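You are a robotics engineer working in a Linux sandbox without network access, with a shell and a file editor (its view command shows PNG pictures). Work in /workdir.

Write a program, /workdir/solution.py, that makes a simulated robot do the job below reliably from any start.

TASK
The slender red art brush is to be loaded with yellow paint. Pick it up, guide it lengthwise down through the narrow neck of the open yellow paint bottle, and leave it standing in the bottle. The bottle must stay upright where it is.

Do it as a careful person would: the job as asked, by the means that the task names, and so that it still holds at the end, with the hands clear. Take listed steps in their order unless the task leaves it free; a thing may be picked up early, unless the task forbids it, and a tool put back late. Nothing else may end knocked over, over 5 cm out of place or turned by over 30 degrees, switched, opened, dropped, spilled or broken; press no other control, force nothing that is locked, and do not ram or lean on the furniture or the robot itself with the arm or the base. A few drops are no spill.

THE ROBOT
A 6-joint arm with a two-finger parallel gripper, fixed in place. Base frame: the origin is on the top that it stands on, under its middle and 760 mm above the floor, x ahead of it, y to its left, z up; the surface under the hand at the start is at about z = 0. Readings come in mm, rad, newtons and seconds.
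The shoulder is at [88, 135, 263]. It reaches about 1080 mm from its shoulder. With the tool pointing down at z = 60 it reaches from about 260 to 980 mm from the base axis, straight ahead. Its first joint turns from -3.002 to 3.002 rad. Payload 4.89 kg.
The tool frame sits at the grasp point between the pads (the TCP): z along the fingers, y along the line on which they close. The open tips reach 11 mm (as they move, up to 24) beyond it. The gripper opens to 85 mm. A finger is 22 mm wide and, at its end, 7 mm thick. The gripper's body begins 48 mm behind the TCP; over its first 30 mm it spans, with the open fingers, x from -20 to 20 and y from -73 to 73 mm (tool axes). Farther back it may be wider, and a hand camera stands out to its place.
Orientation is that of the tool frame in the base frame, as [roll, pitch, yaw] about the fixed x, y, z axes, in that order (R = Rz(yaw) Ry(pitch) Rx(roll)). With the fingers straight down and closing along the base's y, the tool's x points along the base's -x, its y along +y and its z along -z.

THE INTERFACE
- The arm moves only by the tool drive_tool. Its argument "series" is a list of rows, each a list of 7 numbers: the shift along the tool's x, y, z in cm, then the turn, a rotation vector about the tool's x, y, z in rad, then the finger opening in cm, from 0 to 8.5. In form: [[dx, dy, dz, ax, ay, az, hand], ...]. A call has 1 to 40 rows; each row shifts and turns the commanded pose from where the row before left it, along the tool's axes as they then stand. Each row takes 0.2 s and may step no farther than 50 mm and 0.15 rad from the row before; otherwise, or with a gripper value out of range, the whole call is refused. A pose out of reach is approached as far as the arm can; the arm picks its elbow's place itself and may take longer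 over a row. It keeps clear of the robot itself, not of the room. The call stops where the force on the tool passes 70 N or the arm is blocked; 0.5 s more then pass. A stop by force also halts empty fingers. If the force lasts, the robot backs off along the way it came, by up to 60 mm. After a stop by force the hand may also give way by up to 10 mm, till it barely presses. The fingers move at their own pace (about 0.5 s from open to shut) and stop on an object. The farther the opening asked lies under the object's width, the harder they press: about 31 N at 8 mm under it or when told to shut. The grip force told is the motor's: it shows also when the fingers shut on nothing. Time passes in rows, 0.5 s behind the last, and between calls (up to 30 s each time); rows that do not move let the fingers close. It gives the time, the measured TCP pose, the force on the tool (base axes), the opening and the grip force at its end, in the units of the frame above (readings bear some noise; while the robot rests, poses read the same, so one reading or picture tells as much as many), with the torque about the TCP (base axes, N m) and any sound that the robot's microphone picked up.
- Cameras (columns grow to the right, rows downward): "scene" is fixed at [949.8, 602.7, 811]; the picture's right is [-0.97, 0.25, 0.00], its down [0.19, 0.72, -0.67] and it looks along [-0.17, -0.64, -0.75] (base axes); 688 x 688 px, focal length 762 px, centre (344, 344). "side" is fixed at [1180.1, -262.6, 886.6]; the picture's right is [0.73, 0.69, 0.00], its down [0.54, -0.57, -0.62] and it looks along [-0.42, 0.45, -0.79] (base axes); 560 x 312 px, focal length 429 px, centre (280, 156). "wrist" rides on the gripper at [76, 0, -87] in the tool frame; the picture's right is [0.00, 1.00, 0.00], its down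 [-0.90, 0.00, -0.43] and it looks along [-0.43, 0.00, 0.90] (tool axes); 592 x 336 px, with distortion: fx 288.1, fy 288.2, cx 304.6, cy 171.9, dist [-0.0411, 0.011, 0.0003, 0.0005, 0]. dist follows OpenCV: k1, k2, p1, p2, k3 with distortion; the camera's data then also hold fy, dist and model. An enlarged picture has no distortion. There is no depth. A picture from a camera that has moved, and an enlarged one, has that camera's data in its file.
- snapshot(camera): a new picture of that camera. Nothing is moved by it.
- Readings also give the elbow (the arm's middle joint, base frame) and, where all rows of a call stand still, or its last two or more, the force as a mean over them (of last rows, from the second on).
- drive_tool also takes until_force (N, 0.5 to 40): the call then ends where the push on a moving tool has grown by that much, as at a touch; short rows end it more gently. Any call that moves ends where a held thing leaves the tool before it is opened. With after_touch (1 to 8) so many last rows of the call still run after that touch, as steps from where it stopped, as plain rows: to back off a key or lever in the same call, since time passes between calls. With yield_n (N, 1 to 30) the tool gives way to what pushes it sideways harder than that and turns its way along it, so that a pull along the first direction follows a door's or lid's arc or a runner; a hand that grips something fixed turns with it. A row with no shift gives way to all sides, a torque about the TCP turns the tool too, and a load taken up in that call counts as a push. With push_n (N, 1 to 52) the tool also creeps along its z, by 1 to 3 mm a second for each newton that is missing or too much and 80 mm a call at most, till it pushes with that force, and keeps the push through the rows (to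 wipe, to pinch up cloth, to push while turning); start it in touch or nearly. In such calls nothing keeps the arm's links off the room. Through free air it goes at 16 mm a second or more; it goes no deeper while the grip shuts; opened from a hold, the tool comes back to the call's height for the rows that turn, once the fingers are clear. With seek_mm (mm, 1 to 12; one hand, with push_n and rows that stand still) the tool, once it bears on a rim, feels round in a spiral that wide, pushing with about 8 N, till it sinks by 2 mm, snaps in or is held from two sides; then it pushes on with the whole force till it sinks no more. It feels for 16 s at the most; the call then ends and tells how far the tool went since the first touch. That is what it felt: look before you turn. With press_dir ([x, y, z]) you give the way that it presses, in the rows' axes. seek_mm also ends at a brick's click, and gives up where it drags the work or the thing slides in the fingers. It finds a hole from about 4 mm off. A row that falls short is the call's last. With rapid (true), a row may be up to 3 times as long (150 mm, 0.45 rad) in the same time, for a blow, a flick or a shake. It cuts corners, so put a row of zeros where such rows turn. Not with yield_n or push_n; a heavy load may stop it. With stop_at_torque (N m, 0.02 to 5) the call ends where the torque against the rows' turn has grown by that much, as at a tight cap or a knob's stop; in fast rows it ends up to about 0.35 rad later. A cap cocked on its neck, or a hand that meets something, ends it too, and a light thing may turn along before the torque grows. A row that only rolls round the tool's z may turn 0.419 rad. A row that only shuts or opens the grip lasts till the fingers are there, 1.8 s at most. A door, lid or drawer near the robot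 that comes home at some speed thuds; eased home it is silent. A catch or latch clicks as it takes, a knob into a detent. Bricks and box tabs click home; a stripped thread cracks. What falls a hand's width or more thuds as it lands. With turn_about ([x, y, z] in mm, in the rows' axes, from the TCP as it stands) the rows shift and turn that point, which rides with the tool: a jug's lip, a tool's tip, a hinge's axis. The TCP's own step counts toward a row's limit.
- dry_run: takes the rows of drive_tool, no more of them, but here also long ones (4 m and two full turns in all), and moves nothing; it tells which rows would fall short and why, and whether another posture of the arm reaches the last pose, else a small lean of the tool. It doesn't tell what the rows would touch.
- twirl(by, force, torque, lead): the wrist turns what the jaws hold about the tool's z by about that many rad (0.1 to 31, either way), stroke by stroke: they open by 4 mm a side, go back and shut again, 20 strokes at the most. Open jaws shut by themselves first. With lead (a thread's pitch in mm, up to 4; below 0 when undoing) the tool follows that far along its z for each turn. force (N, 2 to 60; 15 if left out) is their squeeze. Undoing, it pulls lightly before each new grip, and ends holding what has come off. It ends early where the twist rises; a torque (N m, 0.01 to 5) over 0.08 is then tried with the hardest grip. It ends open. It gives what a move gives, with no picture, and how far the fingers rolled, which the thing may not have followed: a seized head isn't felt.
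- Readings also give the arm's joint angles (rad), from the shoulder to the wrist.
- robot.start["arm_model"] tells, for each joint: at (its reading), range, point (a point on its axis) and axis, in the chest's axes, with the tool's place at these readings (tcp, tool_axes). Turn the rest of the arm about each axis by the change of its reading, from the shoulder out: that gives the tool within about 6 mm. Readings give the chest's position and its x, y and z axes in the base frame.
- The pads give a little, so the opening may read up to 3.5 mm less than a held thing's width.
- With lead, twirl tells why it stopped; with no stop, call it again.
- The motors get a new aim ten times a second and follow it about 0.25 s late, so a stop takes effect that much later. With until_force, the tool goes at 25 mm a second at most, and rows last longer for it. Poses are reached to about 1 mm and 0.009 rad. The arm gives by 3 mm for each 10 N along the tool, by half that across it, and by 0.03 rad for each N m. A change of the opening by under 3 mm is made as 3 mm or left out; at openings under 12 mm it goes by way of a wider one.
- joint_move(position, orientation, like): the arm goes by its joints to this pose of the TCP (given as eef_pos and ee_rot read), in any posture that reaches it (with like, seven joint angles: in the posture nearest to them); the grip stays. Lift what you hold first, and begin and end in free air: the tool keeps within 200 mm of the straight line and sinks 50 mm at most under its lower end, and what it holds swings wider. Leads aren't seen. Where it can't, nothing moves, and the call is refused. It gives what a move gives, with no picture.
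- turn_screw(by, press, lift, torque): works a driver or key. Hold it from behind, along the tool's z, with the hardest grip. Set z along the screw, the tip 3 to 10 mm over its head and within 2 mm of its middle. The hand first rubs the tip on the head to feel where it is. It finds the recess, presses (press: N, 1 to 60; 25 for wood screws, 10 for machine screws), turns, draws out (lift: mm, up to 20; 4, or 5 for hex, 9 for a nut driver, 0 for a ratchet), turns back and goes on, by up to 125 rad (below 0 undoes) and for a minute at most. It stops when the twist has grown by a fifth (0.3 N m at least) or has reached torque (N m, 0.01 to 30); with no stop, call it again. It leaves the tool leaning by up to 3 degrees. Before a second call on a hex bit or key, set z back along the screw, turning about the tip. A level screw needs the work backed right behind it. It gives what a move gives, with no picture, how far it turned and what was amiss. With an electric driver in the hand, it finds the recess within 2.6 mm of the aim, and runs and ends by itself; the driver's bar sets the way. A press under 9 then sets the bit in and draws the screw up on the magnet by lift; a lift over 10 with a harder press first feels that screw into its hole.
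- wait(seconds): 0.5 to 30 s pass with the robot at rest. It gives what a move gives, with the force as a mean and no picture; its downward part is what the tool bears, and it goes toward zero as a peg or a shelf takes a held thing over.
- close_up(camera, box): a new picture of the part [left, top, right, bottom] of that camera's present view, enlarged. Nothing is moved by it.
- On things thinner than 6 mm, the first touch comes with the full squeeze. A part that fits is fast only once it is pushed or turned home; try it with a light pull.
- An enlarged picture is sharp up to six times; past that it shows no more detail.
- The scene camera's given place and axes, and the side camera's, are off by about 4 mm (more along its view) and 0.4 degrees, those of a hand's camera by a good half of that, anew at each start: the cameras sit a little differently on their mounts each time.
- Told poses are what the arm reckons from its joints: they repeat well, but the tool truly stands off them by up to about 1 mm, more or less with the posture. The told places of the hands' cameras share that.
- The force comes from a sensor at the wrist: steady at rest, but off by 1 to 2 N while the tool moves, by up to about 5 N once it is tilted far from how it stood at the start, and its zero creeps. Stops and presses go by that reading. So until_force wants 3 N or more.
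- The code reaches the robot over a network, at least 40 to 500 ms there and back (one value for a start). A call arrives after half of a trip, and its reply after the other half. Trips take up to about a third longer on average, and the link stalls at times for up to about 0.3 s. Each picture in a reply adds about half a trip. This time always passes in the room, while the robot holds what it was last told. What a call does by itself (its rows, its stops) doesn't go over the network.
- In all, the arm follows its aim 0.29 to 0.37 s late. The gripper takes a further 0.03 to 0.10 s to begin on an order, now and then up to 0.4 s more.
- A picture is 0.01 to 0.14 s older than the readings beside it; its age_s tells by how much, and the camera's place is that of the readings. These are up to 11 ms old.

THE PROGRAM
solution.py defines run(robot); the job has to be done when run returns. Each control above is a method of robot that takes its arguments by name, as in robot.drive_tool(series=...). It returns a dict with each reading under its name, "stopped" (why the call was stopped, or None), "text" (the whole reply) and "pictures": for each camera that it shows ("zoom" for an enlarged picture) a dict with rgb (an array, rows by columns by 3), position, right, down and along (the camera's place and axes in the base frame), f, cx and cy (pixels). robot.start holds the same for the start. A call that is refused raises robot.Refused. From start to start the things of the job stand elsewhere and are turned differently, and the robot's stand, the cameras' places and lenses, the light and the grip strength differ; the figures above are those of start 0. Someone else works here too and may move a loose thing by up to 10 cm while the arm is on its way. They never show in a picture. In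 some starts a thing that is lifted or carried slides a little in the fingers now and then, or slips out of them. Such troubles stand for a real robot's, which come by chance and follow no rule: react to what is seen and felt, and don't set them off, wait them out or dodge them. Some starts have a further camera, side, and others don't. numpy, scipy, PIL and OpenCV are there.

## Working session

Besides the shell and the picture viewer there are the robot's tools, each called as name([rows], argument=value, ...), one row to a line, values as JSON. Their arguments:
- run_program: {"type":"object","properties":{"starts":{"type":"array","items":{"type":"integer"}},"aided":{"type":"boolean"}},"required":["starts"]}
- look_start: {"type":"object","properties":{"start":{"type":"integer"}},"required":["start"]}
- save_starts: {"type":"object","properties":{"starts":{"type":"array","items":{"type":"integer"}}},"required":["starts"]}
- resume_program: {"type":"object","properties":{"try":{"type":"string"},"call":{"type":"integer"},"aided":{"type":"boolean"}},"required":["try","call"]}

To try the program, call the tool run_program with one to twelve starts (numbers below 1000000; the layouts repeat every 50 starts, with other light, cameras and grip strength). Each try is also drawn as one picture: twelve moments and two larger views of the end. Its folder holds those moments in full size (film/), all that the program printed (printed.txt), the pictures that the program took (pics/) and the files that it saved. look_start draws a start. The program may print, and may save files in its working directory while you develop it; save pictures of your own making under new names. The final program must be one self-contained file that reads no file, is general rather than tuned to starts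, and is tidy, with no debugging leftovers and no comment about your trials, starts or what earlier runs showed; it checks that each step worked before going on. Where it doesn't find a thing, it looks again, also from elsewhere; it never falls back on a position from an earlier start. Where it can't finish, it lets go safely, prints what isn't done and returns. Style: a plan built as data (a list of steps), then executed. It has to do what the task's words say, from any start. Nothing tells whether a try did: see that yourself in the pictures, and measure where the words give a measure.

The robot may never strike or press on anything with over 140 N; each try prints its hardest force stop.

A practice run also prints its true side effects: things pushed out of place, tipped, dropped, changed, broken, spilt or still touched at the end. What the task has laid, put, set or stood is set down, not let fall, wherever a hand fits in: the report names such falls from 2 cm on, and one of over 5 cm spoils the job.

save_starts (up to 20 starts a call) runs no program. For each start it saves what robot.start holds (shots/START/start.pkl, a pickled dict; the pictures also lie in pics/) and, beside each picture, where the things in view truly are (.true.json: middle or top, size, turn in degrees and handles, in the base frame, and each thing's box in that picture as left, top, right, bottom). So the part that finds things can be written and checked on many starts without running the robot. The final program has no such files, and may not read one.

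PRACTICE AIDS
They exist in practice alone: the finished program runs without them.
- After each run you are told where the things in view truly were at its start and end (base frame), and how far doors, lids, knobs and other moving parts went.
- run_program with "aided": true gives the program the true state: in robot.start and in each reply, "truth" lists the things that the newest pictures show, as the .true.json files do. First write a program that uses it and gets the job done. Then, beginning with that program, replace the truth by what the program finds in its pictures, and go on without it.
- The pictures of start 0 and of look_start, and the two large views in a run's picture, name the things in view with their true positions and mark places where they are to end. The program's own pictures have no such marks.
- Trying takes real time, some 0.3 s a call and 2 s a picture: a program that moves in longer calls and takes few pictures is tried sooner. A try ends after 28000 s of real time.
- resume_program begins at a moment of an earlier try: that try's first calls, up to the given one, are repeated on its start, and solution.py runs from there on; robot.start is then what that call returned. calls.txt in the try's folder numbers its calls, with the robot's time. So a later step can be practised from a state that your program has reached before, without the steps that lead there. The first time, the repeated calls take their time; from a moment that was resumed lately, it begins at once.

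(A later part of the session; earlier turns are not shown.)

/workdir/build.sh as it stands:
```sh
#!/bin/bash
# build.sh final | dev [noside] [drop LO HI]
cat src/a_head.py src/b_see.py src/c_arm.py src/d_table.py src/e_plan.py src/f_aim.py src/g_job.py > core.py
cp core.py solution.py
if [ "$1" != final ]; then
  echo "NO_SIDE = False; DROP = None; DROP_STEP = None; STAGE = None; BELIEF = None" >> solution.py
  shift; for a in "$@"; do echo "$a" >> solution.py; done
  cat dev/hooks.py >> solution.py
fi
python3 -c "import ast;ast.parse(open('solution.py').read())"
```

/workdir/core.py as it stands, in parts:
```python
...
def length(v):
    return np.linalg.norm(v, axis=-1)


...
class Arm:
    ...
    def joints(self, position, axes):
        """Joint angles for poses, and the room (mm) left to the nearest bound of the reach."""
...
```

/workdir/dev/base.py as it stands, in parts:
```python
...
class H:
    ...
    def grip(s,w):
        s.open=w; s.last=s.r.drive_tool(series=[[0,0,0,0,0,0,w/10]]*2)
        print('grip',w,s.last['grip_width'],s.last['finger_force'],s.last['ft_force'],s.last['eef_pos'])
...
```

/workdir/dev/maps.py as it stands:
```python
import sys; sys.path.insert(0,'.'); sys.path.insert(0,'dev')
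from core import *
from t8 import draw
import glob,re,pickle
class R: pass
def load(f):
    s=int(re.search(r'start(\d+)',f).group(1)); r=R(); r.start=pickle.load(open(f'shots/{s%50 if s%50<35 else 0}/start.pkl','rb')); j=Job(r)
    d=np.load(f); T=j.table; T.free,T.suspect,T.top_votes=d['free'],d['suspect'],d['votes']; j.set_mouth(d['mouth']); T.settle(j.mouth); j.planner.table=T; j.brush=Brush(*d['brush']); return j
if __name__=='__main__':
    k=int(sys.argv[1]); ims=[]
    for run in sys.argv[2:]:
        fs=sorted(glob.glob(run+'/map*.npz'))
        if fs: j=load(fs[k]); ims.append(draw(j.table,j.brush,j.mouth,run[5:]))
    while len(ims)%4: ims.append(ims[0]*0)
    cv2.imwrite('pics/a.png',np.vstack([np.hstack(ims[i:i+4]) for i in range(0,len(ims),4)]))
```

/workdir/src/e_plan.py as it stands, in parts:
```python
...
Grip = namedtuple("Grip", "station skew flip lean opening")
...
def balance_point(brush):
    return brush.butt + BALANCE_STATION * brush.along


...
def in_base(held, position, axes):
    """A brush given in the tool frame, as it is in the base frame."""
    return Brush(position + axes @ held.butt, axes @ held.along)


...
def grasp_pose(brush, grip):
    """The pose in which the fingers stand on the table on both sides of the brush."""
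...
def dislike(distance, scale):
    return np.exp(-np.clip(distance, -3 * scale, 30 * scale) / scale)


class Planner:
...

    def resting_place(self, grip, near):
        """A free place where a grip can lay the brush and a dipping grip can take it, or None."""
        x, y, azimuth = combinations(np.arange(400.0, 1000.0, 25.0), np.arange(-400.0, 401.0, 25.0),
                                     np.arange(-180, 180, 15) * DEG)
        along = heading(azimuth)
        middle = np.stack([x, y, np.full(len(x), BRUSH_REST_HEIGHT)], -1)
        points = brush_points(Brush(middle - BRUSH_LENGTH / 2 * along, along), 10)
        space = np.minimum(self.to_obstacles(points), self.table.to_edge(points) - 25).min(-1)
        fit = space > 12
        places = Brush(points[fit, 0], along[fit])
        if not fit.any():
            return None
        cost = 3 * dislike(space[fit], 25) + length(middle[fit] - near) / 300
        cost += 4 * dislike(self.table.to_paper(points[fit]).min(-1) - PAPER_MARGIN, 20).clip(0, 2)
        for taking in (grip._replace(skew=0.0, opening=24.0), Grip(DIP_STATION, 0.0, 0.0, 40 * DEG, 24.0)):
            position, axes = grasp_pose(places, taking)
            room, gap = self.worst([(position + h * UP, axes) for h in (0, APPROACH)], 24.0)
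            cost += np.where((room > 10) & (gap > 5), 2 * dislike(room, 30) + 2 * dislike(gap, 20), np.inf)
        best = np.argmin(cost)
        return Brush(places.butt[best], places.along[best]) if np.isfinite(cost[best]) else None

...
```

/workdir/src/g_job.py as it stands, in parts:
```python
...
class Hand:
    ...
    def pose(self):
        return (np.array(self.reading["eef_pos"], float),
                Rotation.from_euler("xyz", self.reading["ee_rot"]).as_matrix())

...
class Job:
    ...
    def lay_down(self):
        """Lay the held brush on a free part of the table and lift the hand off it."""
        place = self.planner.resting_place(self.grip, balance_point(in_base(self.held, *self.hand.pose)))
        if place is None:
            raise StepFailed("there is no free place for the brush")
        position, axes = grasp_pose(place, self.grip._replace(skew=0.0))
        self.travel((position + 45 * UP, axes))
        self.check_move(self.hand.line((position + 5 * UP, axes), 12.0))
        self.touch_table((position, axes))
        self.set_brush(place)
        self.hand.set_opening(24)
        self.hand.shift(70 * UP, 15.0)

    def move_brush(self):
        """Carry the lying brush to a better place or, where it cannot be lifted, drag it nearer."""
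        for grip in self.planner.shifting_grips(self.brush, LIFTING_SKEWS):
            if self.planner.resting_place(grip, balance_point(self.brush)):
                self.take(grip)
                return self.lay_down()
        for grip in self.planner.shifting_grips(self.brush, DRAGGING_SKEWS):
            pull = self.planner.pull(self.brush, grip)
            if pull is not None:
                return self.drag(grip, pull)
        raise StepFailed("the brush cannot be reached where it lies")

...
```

resume_program(try="015_start4", call=33, aided=true)

```text
start 4: the program ran to its end; ended at 298 s after 171 calls; force stops 0; side effects: none; picture: runs/017_start4/film.png
truly, at the start (base frame, mm): art brush middle [1029.0, -44.0, 5.0], turned 101.0 degrees; yellow paint bottle middle [783.0, -83.0, 77.0], turned 73.0 degrees; pencil middle [666.0, 0.0, 4.0], turned 0.0 degrees; yellow paint bottle cap middle [580.0, 130.0, 9.0], turned 0.0 degrees
truly, at the end (base frame, mm): art brush middle [787.0, -80.0, 116.0], turned -156.0 degrees; yellow paint bottle middle [783.0, -83.0, 77.0], turned 73.0 degrees; pencil middle [666.0, 0.0, 4.0], turned 0.0 degrees; yellow paint bottle cap middle [580.0, 130.0, 9.0], turned 0.0 degrees
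truly, parts that move: dial turns from 0 (shut) to 355 (open) degrees: 0 at the start, 0 to 0 on the way, 0 at the end; kitchen scale tare button slides from 0 (shut) to 2 (open) mm: -0 at the start, -0 to -0 on the way, -0 at the end; torch gas wheel turns from 0 (shut) to 120 (open) degrees: 0 at the start, 0 to 0 on the way, 0 at the end
lay the brush ready: the brush cannot be reached where it lies
lay the brush ready: the brush has slipped out of the fingers
pick up the brush: the brush has slipped out of the fingers
The brush stands in the yellow paint bottle.
```

```bash
cd /workdir && cut -c1-170 runs/017_start4/log.txt | sed -n 1,150p | grep -v "w 8[45]"; python3 dev/maps.py 0 runs/017_start4
```

```text
STEP find the bottle
STEP find the brush
  TRI #7 near [1111.8  -36.8    4.7] None  tilt 18
  FOUND [1089.5 -145.2    4.7] 81.2 centre err [-2.2  1.  -0.3] true yaw 82.0 z [-1.0, 11.0]
STEP survey the table
STEP lay the brush ready
lay the brush ready: the brush cannot be reached where it lies
STEP find the brush
  TRI #25 near [1106.8  -34.     4.7] (array([1091.4, -147.7,   -4.2]), array([14.6, 98.9,  3.1])) centre err [-1.1 -1.5 -5.7] true yaw 82.0 z [-1.0, 11.0] tilt 18
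  FOUND [1089.6 -147.9    4.7] 81.2 centre err [-2.2 -1.7 -0.3] true yaw 82.0 z [-1.0, 11.0]
STEP survey the table
STEP lay the brush ready
  GRIP st 83 skew -49 flip 0 lean 56 open 48 room,gap [3.8 1.9]
  #39 drive t=103 23 [1090.9, -73.0, 132.9] w 48.0 F [0.4, 0.0, 5.1]  
  LOOK #41 [1089.7 -147.9    4.7] 81.3 centre err [-2.4 -1.7 -0.3] true yaw 82.0 z [-1.0, 11.0]
  #42 drive t=105 5 [1090.5, -73.3, 67.8] w 48.0 F [0.2, 0.1, 5.2]  
  LOOK #43 [1089.9 -146.9    4.7] 81.2 centre err [-1.9 -0.8 -0.3] true yaw 82.0 z [-1.0, 11.0]
  #44 drive t=108 9 [1091.0, -72.2, 27.0] w 48.0 F [0.4, -0.3, 5.1]  
  LOOK #45 [1090.1 -147.     4.7] 81.2 centre err [-1.8 -0.8 -0.3] true yaw 82.0 z [-1.0, 11.0]
  #46 drive t=110 8 [1091.1, -72.4, 20.9] w 48.0 F [-0.1, -0.3, 7.7]  
  #47 drive t=111 1 [1091.1, -72.4, 21.0] w 48.0 F [0.5, 0.5, 6.2]  
  #48 drive t=112 1 [1091.0, -72.5, 22.5] w 48.0 F [0.3, -0.2, 4.7]  
  #49 drive t=114 2 [1091.0, -72.5, 22.5] w 24.0 F [0.3, 0.7, 5.3]  
  #50 drive t=115 2 [1091.0, -72.5, 22.7] w 20.8 F [0.4, 0.0, 5.2]  
  #51 drive t=116 2 [1091.1, -72.6, 22.8] w 17.9 F [0.6, -0.2, 5.3]  
  #52 drive t=117 2 [1091.1, -72.8, 23.5] w 15.7 F [0.3, 0.0, 6.4]  
  #53 drive t=118 2 [1090.9, -72.7, 24.6] w 12.2 F [1.4, -0.7, 8.4]  
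  #54 drive t=121 9 [1070.1, -101.7, 23.0] w 11.5 F [0.8, 0.6, 5.9]  
  #55 drive t=122 2 [1070.1, -101.7, 23.0] w 30.4 F [0.5, 0.0, 5.2]  
  #56 drive t=124 5 [1070.4, -101.9, 92.9] w 30.4 F [0.2, -0.2, 4.6]  
  TRI #60 near [1107.2  -35.8    4.7] (array([1047.6, -161.4,    3.5]), array([40.8, 91.3,  1.1])) centre err [-4.5 -0.7  0.7] true yaw 67.0 z [-4.0, 12.0] tilt 72
  GRIP st 69 skew -28 flip 0 lean 48 open 33 room,gap [13.3 17.7]
  #61 drive t=133 7 [1066.8, -105.2, 134.8] w 33.3 F [-0.3, 0.6, 4.3]  
  LOOK #63 [1048.2 -163.     4.7] 65.9 centre err [-3.9 -2.3  0.7] true yaw 67.0 z [-4.0, 12.0]
  #64 drive t=135 5 [1067.7, -105.7, 68.6] w 33.3 F [-0.5, 0.7, 4.3]  
  LOOK #65 [1049.1 -161.2    4.7] 65.9 centre err [-2.9 -0.5  0.7] true yaw 67.0 z [-4.0, 12.0]
  #66 drive t=138 9 [1068.9, -105.1, 29.1] w 33.3 F [-0.1, 0.9, 5.0]  
  LOOK #67 [1049.1 -161.2    4.7] 65.8 centre err [-2.8 -0.6  0.7] true yaw 67.0 z [-4.0, 12.0]
  #68 drive t=140 8 [1069.1, -104.8, 23.9] w 33.6 F [0.0, 0.7, 5.6] stopped in row 8: the force on the tool changed by as much a 
  #69 drive t=141 1 [1069.1, -104.8, 24.0] w 33.6 F [-0.2, 0.9, 5.1]  
  #70 drive t=143 2 [1069.5, -105.2, 25.4] w 6.1 F [-0.2, 0.6, 7.3]  
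  #71 drive t=144 4 [1069.4, -104.7, 69.1] w 6.1 F [0.3, 0.2, 4.3]  
  #72 drive t=152 40 [996.3, 13.8, 240.6] w 0.0 F [1.2, -2.1, 3.3] stopped in row 35: the held thing left the tool; the command 
lay the brush ready: the brush has slipped out of the fingers
STEP find the brush
  TRI #76 near [1014.5   24.1  167.2] (array([1166.8,  184.3,    3. ]), array([-60.1, -79.9,   1.8])) centre err [6.2 5.4 1. ] true yaw -126.0 z [-7.0, 14.0] tilt 126
  FOUND [1167.5  185.5    4.7] -126.8 centre err [7.1 6.5 0.7] true yaw -126.0 z [-7.0, 14.0]
STEP survey the table
STEP lay the brush ready
  GRIP st 181 skew -7 flip 180 lean 32 open 23 room,gap [ 9.8 24.4]
  #90 drive t=185 15 [1058.3, 39.4, 137.1] w 22.7 F [-1.3, 0.7, 3.4]  
  LOOK #91 [1166.5  186.3    4.7] -127.1 centre err [5.7 7.6 0.7] true yaw -126.0 z [-7.0, 14.0]
  #92 drive t=187 5 [1055.3, 39.2, 70.8] w 22.7 F [-1.1, 0.6, 3.6]  
  LOOK #93 [1166.5  186.3    4.7] -127.1 centre err [5.6 7.6 0.7] true yaw -126.0 z [-7.0, 14.0]
  #94 drive t=190 9 [1054.6, 39.3, 30.6] w 22.7 F [-0.3, 0.4, 3.0]  
  LOOK #95 [1166.8  186.1    4.7] -127.2 centre err [5.7 7.5 0.7] true yaw -126.0 z [-7.0, 14.0]
  #96 drive t=192 8 [1055.0, 39.8, 26.5] w 22.7 F [-1.1, 1.1, 4.4] stopped in row 8: the force on the tool changed by as much a 
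  #97 drive t=193 1 [1055.0, 39.8, 26.5] w 22.7 F [-1.2, 0.7, 3.9]  
  #98 drive t=195 2 [1055.1, 39.7, 26.6] w 7.0 F [-0.7, 0.9, 3.7]  
  #99 drive t=196 4 [1055.1, 40.0, 71.8] w 7.0 F [-0.7, 0.6, 2.8]  
  #100 drive t=202 24 [580.3, 58.9, 70.2] w 7.0 F [0.3, -0.7, 3.7]  
  #101 drive t=204 4 [579.7, 56.4, 31.8] w 7.0 F [0.2, -0.8, 3.8]  
  #102 drive t=206 9 [581.2, 56.4, 26.5] w 7.0 F [-0.3, -0.5, 4.4] stopped in row 8: the force on the tool changed by as much a 
  #103 drive t=207 1 [581.2, 56.5, 26.5] w 7.0 F [0.1, -0.4, 4.3]  
  #104 drive t=208 2 [581.2, 56.5, 26.4] w 24.3 F [0.3, -0.7, 4.0]  
  #105 drive t=210 5 [581.2, 56.2, 97.2] w 24.3 F [0.5, -0.7, 2.7]  
  TRI #109 near [650.   75.    4.7] (array([750.4, 103. ,  -1.5]), array([-96.4, -26.2,   5.3])) centre err [-0.   0.5  0.5] true yaw -164.0 z [-7.0, 14.0] tilt 126
STEP pick up the brush
  GRIP st 48 skew 0 flip 0 lean 40 open 24 room,gap [94.4 25.7]
  #110 drive t=222 28 [710.6, 92.8, 136.3] w 23.7 F [-0.2, 0.3, -2.5]  
  LOOK #112 [754.6 103.    4.7] -164.8 centre err [4.  0.5 0.7] true yaw -164.0 z [-7.0, 14.0]
  #113 drive t=224 5 [714.6, 91.4, 70.6] w 23.7 F [0.4, 0.4, -1.9]  
  LOOK #114 [753.6 102.9   4.7] -164.8 centre err [3.  0.4 0.7] true yaw -164.0 z [-7.0, 14.0]
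  #115 drive t=227 9 [714.1, 91.7, 29.0] w 23.7 F [-0.1, 0.2, -3.0]  
  LOOK #116 [752.6 102.6   4.7] -165.0 centre err [2.  0.4 0.7] true yaw -164.0 z [-7.0, 14.0]
  #117 drive t=229 7 [713.2, 92.7, 25.5] w 23.7 F [0.3, 0.6, -1.7] stopped in row 6: the force on the tool changed by as much a 
  #118 drive t=230 1 [713.1, 92.6, 25.5] w 23.7 F [-0.1, 0.4, -2.0]  
  #119 drive t=231 2 [713.2, 92.8, 25.7] w 4.8 F [0.5, 0.6, -2.3]  
  #120 drive t=233 4 [713.3, 92.4, 70.7] w 0.0 F [0.5, 0.4, -3.0] stopped in row 4: the held thing left the tool; the commande 
pick up the brush: the brush has slipped out of the fingers
  #121 drive t=235 4 [712.7, 92.8, 130.3] w 0.0 F [0.1, 0.7, -2.8]  
STEP find the brush
  TRI #125 near [644.1  73.8   4.9] None  tilt 126
  FOUND [757.8 103.3   4.7] -163.9 centre err [ 2.8 -2.9  0.7] true yaw -163.0 z [-7.0, 14.0]
STEP survey the table
STEP lay the brush ready
STEP pick up the brush
  GRIP st 48 skew 0 flip 0 lean 40 open 24 room,gap [86.4 25.7]
  #135 drive t=254 17 [719.3, 91.6, 135.3] w 24.3 F [0.3, 0.2, -2.9]  
  LOOK #137 [760.4 105.4   4.7] -164.3 centre err [ 5.1 -0.1  0.7] true yaw -163.0 z [-7.0, 14.0]
  #138 drive t=256 5 [721.5, 93.4, 70.7] w 24.3 F [0.4, 0.3, -2.5]  
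  LOOK #139 [759.4 105.2   4.7] -164.3 centre err [ 4.1 -0.2  0.7] true yaw -163.0 z [-7.0, 14.0]
  #140 drive t=259 9 [719.8, 94.7, 29.2] w 24.3 F [0.7, 0.1, -2.1]  
  LOOK #141 [758.4 105.1   4.7] -164.4 centre err [ 3.  -0.2  0.7] true yaw -163.0 z [-7.0, 14.0]
  #142 drive t=261 7 [719.5, 93.8, 25.5] w 24.3 F [0.2, 0.4, -2.0] stopped in row 6: the force on the tool changed by as much a 
  #143 drive t=262 1 [719.5, 93.8, 25.5] w 24.3 F [0.2, 0.7, -1.9]  
  #144 drive t=264 2 [719.6, 93.7, 25.7] w 4.8 F [0.1, 0.7, -2.4]  
  #145 drive t=265 4 [719.4, 93.7, 70.7] w 4.8 F [0.1, 0.4, -2.8]  
STEP bring it to the bottle
  #146 drive t=270 19 [754.9, 25.0, 311.8] w 4.8 F [4.1, -4.5, 0.7]  
  FIT mouth ['wrist', 'scene'] lines ['scene', 'wrist'] ferrule ['scene', 'wrist'] misfit 0.8
  AIM #151 off 94.2 tip [766.   10.9 124.2] pitch -1.3 yaw 0.0 slide 3.5 mouth [782.2 -82.6 153.3] centre err [-1.1  1.5 -0.3] true yaw 146.0 z [124.0, 349.0] mouth err [
  side 125.00000000000001 -1
STEP aim at the mouth
  #152 drive t=273 8 [769.6, -64.7, 364.9] w 4.8 F [3.6, -4.5, 1.0]  
  FIT mouth ['wrist', 'scene'] lines ['scene', 'wrist'] ferrule ['scene', 'wrist'] misfit 0.7
  AIM #155 off 2.0 tip [783.1 -84.4 177.5] pitch -1.1 yaw 0.1 slide 3.9 mouth [782.2 -82.8 153.3] centre err [-1.3  0.6 -1. ] true yaw -155.0 z [178.0, 403.0] mouth err [
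STEP lower it through the neck
  #156 drive t=276 4 [769.9, -64.7, 346.8] w 4.8 F [3.2, -4.4, 1.8]  
  #157 drive t=278 9 [769.7, -64.5, 305.1] w 4.8 F [3.5, -4.5, 1.3]  
  FIT mouth ['wrist', 'scene'] lines ['scene', 'wrist'] ferrule ['scene', 'wrist'] misfit 0.8
  AIM #160 off 0.4 tip [781.8 -83.2 116.9] pitch -1.1 yaw 0.1 slide 4.5 mouth [782.1 -82.7 153.3] centre err [-0.8  1.2 -1.6] true yaw -174.0 z [118.0, 343.0] mouth err [
  #161 drive t=282 10 [769.0, -64.3, 258.0] w 4.8 F [3.3, -4.4, 1.3]  
  #162 drive t=284 9 [769.0, -64.1, 215.8] w 4.8 F [3.7, -4.6, 1.4]  
STEP set it on the bottom
```

View /workdir/pics/a.png

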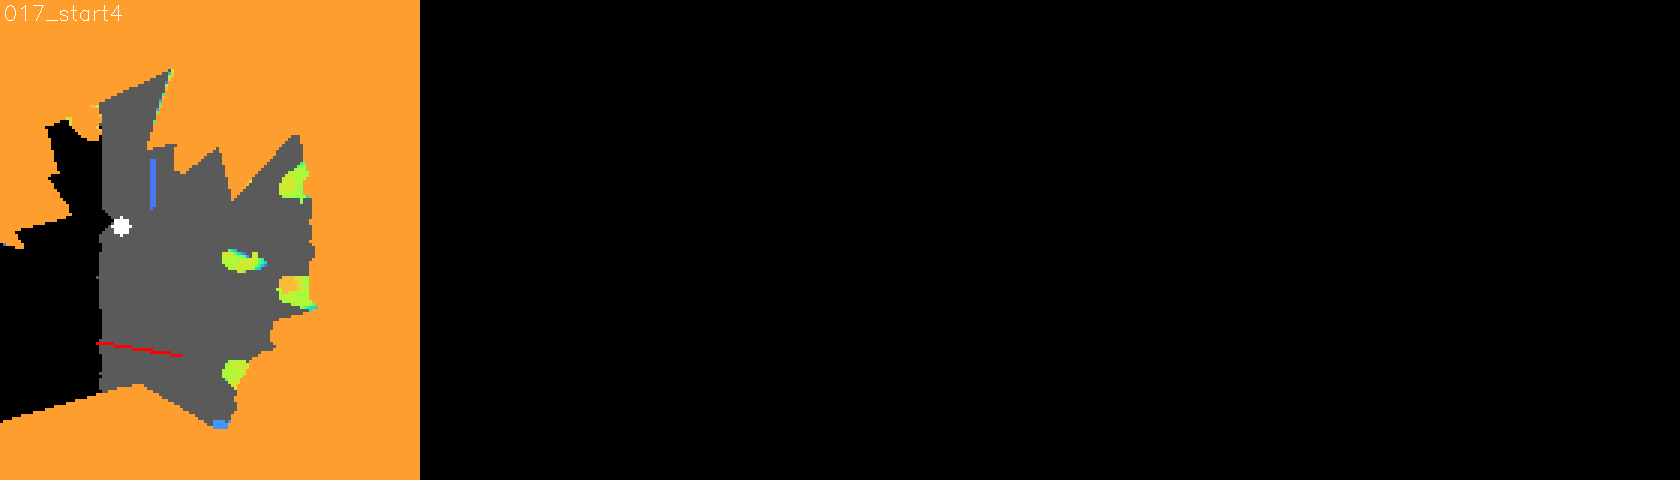

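```bash
cd /workdir && python3 - <<'EOF'
def sub(p, a, b):
    s=open(p).read(); assert s.count(a)==1,(p,a,s.count(a)); open(p,'w').write(s.replace(a,b))
e='src/e_plan.py'
sub(e,'''    def resting_place(self, grip, near):
        """A free place where a grip can lay the brush and a dipping grip can take it, or None."""
''','''    def resting_place(self, grip, pose):
        """A free place near a pose where a grip can lay the brush and a dipping grip can take it, or None."""
''')
sub(e,'''        cost = 3 * dislike(space[fit], 25) + length(middle[fit] - near) / 300
''','''        laying = grip._replace(skew=0.0, opening=24.0)
        position, axes = grasp_pose(places, laying)
        cost = 3 * dislike(space[fit], 25) + length(position - pose[0]) / 300
        cost += 0.15 * np.abs(self.arm.joints(position, axes)[0] - self.arm.joints(*pose)[0]).sum(-1)
''')
sub(e,"for taking in (grip._replace(skew=0.0, opening=24.0), Grip(","for taking in (laying, Grip(")
g='src/g_job.py'
sub(g,"resting_place(self.grip, balance_point(in_base(self.held, *self.hand.pose)))","resting_place(self.grip, self.hand.pose)")
sub(g,"resting_place(grip, balance_point(self.brush))","resting_place(grip, grasp_pose(self.brush, grip))")
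EOF
./build.sh dev "BELIEF=('pick up the brush','bring it to the bottle','aim at the mouth','lay the brush ready')" "NO_SIDE=True"
```

```text
(no output)
```

run_program(starts=[0,1,2,3,5,6,9,10,11,12], aided=true)

```text
start 0: the program ran to its end; ended at 129 s after 87 calls; force stops 0; side effects: none; picture: runs/018_start0/film.png
truly, at the start (base frame, mm): art brush middle [842.0, -33.0, 5.0], turned 127.0 degrees; yellow paint bottle middle [1028.0, 178.0, 77.0], turned -144.0 degrees; yellow paint bottle cap middle [580.0, 130.0, 9.0], turned 0.0 degrees; pencil middle [628.0, 0.0, 4.0], turned 0.0 degrees
truly, at the end (base frame, mm): art brush middle [1030.0, 176.0, 116.0], turned 177.0 degrees; yellow paint bottle middle [1027.0, 178.0, 77.0], turned -144.0 degrees; white paint cup middle [865.0, 233.0, 40.0], turned 0.0 degrees; orange-tipped stir stick middle [948.0, 377.0, 54.0], turned -125.0 degrees; orange paint cup middle [955.0, 387.0, 40.0], turned 0.0 degrees; white-tipped stir stick middle [1184.0, 244.0, 54.0], turned 45.0 degrees; nearly empty white cup middle [1175.0, 235.0, 40.0], turned 0.0 degrees; teal-tipped stir stick middle [1082.0, 486.0, 54.0], turned 38.0 degrees; teal paint cup middle [1072.0, 478.0, 40.0], turned 0.0 degrees; drained green cup middle [965.0, 501.0, 40.0], turned 0.0 degrees; layered paint cup middle [672.0, 386.0, 40.0], turned 0.0 degrees; paint-stained planner sheet middle [694.0, 417.0, 0.0], its own corners [[531.0, 212.0, 0.0], [840.0, 199.0, 0.0], [857.0, 623.0, 0.0], [549.0, 636.0, 0.0]], 100% lying open
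BELIEF shifted pick up the brush [-46.1 -22.6   0. ]
pick up the brush: the bottle has been moved
lower it through the neck: the brush has slipped out of the fingers
The brush stands in the yellow paint bottle.

start 1: the program ran to its end; ended at 100 s after 68 calls; force stops 0; side effects: none; picture: runs/018_start1/film.png
truly, at the start (base frame, mm): art brush middle [708.0, -39.0, 5.0], turned 135.0 degrees; yellow paint bottle middle [488.0, 117.0, 77.0], turned 139.0 degrees
truly, at the end (base frame, mm): art brush middle [484.0, 117.0, 116.0], turned -20.0 degrees; yellow paint bottle middle [488.0, 117.0, 77.0], turned 139.0 degrees; yellow paint bottle cap middle [580.0, 130.0, 9.0], turned 0.0 degrees; layered paint cup middle [672.0, 386.0, 40.0], turned 0.0 degrees; pencil middle [457.0, 0.0, 4.0], turned 0.0 degrees; white paint cup middle [865.0, 233.0, 40.0], turned 0.0 degrees; torch gas wheel middle [200.0, 266.0, 162.0], turned to 0.0 degrees (shut 0.0, open 120.0); torch igniter button middle [200.0, 239.0, 135.0], slid to -0.0 (shut 0.0, open 6.0); paint-stained planner sheet middle [694.0, 417.0, 0.0], its own corners [[531.0, 212.0, 0.0], [840.0, 199.0, 0.0], [857.0, 623.0, 0.0], [549.0, 636.0, 0.0]], 100% lying open; gas torch middle [200.0, 292.0, 78.0], turned 0.0 degrees
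truly, parts that move: torch gas wheel turns from 0 (shut) to 120 (open) degrees: 0 at the start, 0 to 0 on the way, 0 at the end; torch igniter button slides from 0 (shut) to 6 (open) mm: -0 at the start, -0 to -0 on the way, -0 at the end; butane can stem slides from 0 (shut) to 3 (open) mm: -0 at the start, -0 to -0 on the way, -0 at the end
BELIEF shifted lay the brush ready [-5.3 74.2  0. ]
pick up the brush: the bottle has been moved
The brush stands in the yellow paint bottle.

start 2: the program ran to its end; ended at 93 s after 68 calls; force stops 0; side effects: none; picture: runs/018_start2/film.png
truly, at the start (base frame, mm): art brush middle [1012.0, 196.0, 5.0], turned 57.0 degrees; yellow paint bottle middle [870.0, -87.0, 77.0], turned -105.0 degrees
truly, at the end (base frame, mm): art brush middle [869.0, -82.0, 116.0], turned -77.0 degrees; yellow paint bottle middle [870.0, -87.0, 77.0], turned -106.0 degrees; pencil middle [623.0, 0.0, 4.0], turned 0.0 degrees; white paint cup middle [815.0, 233.0, 40.0], turned 0.0 degrees; yellow paint bottle cap middle [530.0, 130.0, 9.0], turned 0.0 degrees
truly, parts that move: kitchen scale tare button slides from 0 (shut) to 2 (open) mm: -0 at the start, -0 to -0 on the way, -0 at the end
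BELIEF shifted lay the brush ready [-46.9  44.7   0. ]
pick up the brush: the bottle has been moved
The brush stands in the yellow paint bottle.

start 3: the program ran to its end; ended at 131 s after 75 calls; force stops 0; side effects: none; picture: runs/018_start3/film.png
truly, at the start (base frame, mm): art brush middle [788.0, 11.0, 5.0], turned -85.0 degrees; yellow paint bottle middle [466.0, 88.0, 77.0], turned 69.0 degrees; yellow paint bottle cap middle [530.0, 130.0, 9.0], turned 0.0 degrees; pencil middle [491.0, 0.0, 4.0], turned 0.0 degrees
truly, at the end (base frame, mm): art brush middle [463.0, 92.0, 116.0], turned -93.0 degrees; yellow paint bottle middle [466.0, 88.0, 77.0], turned 69.0 degrees; torch gas wheel middle [150.0, 266.0, 162.0], turned to 0.0 degrees (shut 0.0, open 120.0); torch igniter button middle [150.0, 239.0, 135.0], slid to -0.0 (shut 0.0, open 6.0); yellow paint bottle cap middle [530.0, 130.0, 9.0], turned 0.0 degrees; pencil middle [491.0, 0.0, 4.0], turned 0.0 degrees; gas torch middle [150.0, 292.0, 78.0], turned 0.0 degrees; butane refill can middle [50.0, 210.0, 85.0], turned 12.0 degrees; layered paint cup middle [622.0, 386.0, 40.0], turned 0.0 degrees
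truly, parts that move: torch gas wheel turns from 0 (shut) to 120 (open) degrees: 0 at the start, 0 to 0 on the way, 0 at the end; torch igniter button slides from 0 (shut) to 6 (open) mm: -0 at the start, -0 to -0 on the way, -0 at the end
BELIEF shifted lay the brush ready [ -2.2 -86.8   0. ]
bring it to the bottle: the brush has slipped out of the fingers
The brush stands in the yellow paint bottle.

start 5: the program ran to its end; ended at 133 s after 80 calls; force stops 0; side effects: none; picture: runs/018_start5/film.png
truly, at the start (base frame, mm): art brush middle [979.0, 21.0, 5.0], turned -161.0 degrees; yellow paint bottle middle [709.0, 109.0, 77.0], turned -58.0 degrees; pencil middle [573.0, 0.0, 4.0], turned 0.0 degrees
truly, at the end (base frame, mm): art brush middle [703.0, 107.0, 116.0], turned 16.0 degrees; yellow paint bottle middle [709.0, 109.0, 77.0], turned -58.0 degrees; yellow paint bottle cap middle [580.0, 130.0, 9.0], turned 0.0 degrees; pencil middle [573.0, 0.0, 4.0], turned 0.0 degrees; white paint cup middle [865.0, 233.0, 40.0], turned 0.0 degrees; layered paint cup middle [672.0, 386.0, 40.0], turned 0.0 degrees; paint-stained planner sheet middle [694.0, 417.0, 0.0], its own corners [[531.0, 212.0, 0.0], [840.0, 199.0, 0.0], [857.0, 623.0, 0.0], [549.0, 636.0, 0.0]], 100% lying open
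BELIEF shifted pick up the brush [-35.7  -8.1   0. ]
bring it to the bottle: the bottle has been moved
The brush stands in the yellow paint bottle.

start 6: the program ran to its end; ended at 93 s after 68 calls; force stops 0; side effects: none; picture: runs/018_start6/film.png
truly, at the start (base frame, mm): art brush middle [895.0, -7.0, 5.0], turned 96.0 degrees; yellow paint bottle middle [631.0, 70.0, 77.0], turned -5.0 degrees
truly, at the end (base frame, mm): art brush middle [629.0, 75.0, 116.0], turned -84.0 degrees; yellow paint bottle middle [631.0, 70.0, 77.0], turned -5.0 degrees; white paint cup middle [815.0, 233.0, 40.0], turned 0.0 degrees; yellow paint bottle cap middle [530.0, 130.0, 9.0], turned 0.0 degrees; pencil middle [538.0, 0.0, 4.0], turned 0.0 degrees; layered paint cup middle [622.0, 386.0, 40.0], turned 0.0 degrees; orange-tipped stir stick middle [898.0, 377.0, 54.0], turned -125.0 degrees; orange paint cup middle [905.0, 387.0, 40.0], turned 0.0 degrees; paint-stained planner sheet middle [644.0, 417.0, 0.0], its own corners [[481.0, 212.0, 0.0], [790.0, 199.0, 0.0], [807.0, 623.0, 0.0], [499.0, 636.0, 0.0]], 100% lying open
BELIEF shifted lay the brush ready [81.8 18.9  0. ]
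pick up the brush: the bottle has been moved
The brush stands in the yellow paint bottle.

start 9: the program ran to its end; ended at 111 s after 89 calls; force stops 0; side effects: none; picture: runs/018_start9/film.png
truly, at the start (base frame, mm): art brush middle [613.0, 15.0, 5.0], turned 34.0 degrees; yellow paint bottle middle [355.0, 97.0, 77.0], turned -94.0 degrees
truly, at the end (base frame, mm): art brush middle [354.0, 102.0, 116.0], turned -90.0 degrees; yellow paint bottle middle [355.0, 97.0, 77.0], turned -94.0 degrees; torch gas wheel middle [150.0, 266.0, 162.0], turned to 0.0 degrees (shut 0.0, open 120.0); torch igniter button middle [150.0, 239.0, 135.0], slid to -0.0 (shut 0.0, open 6.0); gas torch middle [150.0, 292.0, 78.0], turned 0.0 degrees; yellow paint bottle cap middle [530.0, 130.0, 9.0], turned 0.0 degrees; butane can stem middle [50.0, 210.0, 176.0], slid to -0.0 (shut 0.0, open 3.0); pencil middle [271.0, 0.0, 4.0], turned 0.0 degrees; butane refill can middle [50.0, 210.0, 85.0], turned 12.0 degrees; layered paint cup middle [622.0, 386.0, 40.0], turned 0.0 degrees; blank canvas middle [373.0, 528.0, 9.0], turned -1.0 degrees
truly, parts that move: torch gas wheel turns from 0 (shut) to 120 (open) degrees: 0 at the start, 0 to 0 on the way, 0 at the end; torch igniter button slides from 0 (shut) to 6 (open) mm: -0 at the start, -0 to -0 on the way, -0 at the end; butane can stem slides from 0 (shut) to 3 (open) mm: -0 at the start, -0 to -0 on the way, -0 at the end
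BELIEF shifted lay the brush ready [-23.8 -55.4   0. ]
pick up the brush: the bottle has been moved
pick up the brush: the brush has been moved
The brush stands in the yellow paint bottle.

start 10: the program ran to its end; ended at 148 s after 97 calls; force stops 0; side effects: none; picture: runs/018_start10/film.png
truly, at the start (base frame, mm): art brush middle [945.0, 56.0, 5.0], turned 130.0 degrees; yellow paint bottle middle [738.0, 151.0, 77.0], turned -58.0 degrees
truly, at the end (base frame, mm): art brush middle [738.0, 146.0, 116.0], turned 93.0 degrees; yellow paint bottle middle [738.0, 151.0, 77.0], turned -58.0 degrees; yellow paint bottle cap middle [580.0, 130.0, 9.0], turned 0.0 degrees; pencil middle [598.0, 0.0, 4.0], turned 0.0 degrees; white paint cup middle [865.0, 233.0, 40.0], turned 0.0 degrees; layered paint cup middle [672.0, 386.0, 40.0], turned 0.0 degrees; paint-stained planner sheet middle [694.0, 417.0, 0.0], its own corners [[531.0, 212.0, 0.0], [840.0, 199.0, 0.0], [857.0, 623.0, 0.0], [549.0, 636.0, 0.0]], 100% lying open
BELIEF shifted lay the brush ready [-25.3  33.4   0. ]
lay the brush ready: the bottle has been moved
The brush stands in the yellow paint bottle.

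start 11: the program ran to its end; ended at 97 s after 56 calls; force stops 0; side effects: none; picture: runs/018_start11/film.png
truly, at the start (base frame, mm): art brush middle [627.0, -63.0, 5.0], turned -165.0 degrees; yellow paint bottle middle [689.0, 59.0, 77.0], turned 34.0 degrees; yellow paint bottle cap middle [530.0, 130.0, 9.0], turned 0.0 degrees; torch gas wheel middle [150.0, 266.0, 162.0], turned to 0.0 degrees (shut 0.0, open 120.0); torch igniter button middle [150.0, 239.0, 135.0], slid to -0.0 (shut 0.0, open 6.0); layered paint cup middle [622.0, 386.0, 40.0], turned 0.0 degrees
truly, at the end (base frame, mm): art brush middle [693.0, 59.0, 116.0], turned 166.0 degrees; yellow paint bottle middle [689.0, 59.0, 77.0], turned 34.0 degrees; pencil middle [606.0, 0.0, 4.0], turned 0.0 degrees; yellow paint bottle cap middle [530.0, 130.0, 9.0], turned 0.0 degrees; white paint cup middle [815.0, 233.0, 40.0], turned 0.0 degrees; layered paint cup middle [622.0, 386.0, 40.0], turned 0.0 degrees
truly, parts that move: torch gas wheel turns from 0 (shut) to 120 (open) degrees: 0 at the start, 0 to 0 on the way, 0 at the end; torch igniter button slides from 0 (shut) to 6 (open) mm: -0 at the start, -0 to -0 on the way, -0 at the end
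BELIEF shifted lay the brush ready [-65.1  44.9   0. ]
bring it to the bottle: the bottle has been moved
The brush stands in the yellow paint bottle.

start 12: the program ran to its end; ended at 180 s after 121 calls; force stops 0; side effects: none; picture: runs/018_start12/film.png
truly, at the start (base frame, mm): art brush middle [946.0, -9.0, 5.0], turned -129.0 degrees; yellow paint bottle middle [691.0, -96.0, 77.0], turned 155.0 degrees
truly, at the end (base frame, mm): art brush middle [690.0, -101.0, 116.0], turned 55.0 degrees; yellow paint bottle middle [691.0, -96.0, 77.0], turned 155.0 degrees; pencil middle [554.0, 0.0, 4.0], turned 0.0 degrees; yellow paint bottle cap middle [580.0, 130.0, 9.0], turned 0.0 degrees
BELIEF shifted lay the brush ready [ 41.3 -29.    0. ]
lay the brush ready: the bottle has been moved
lay the brush ready: the brush no longer lies where it was seen
The brush stands in the yellow paint bottle.
```

```bash
cd /workdir && ./build.sh dev "STAGE=('lean','cup','across','in','cup')"
```

```text
(no output)
```

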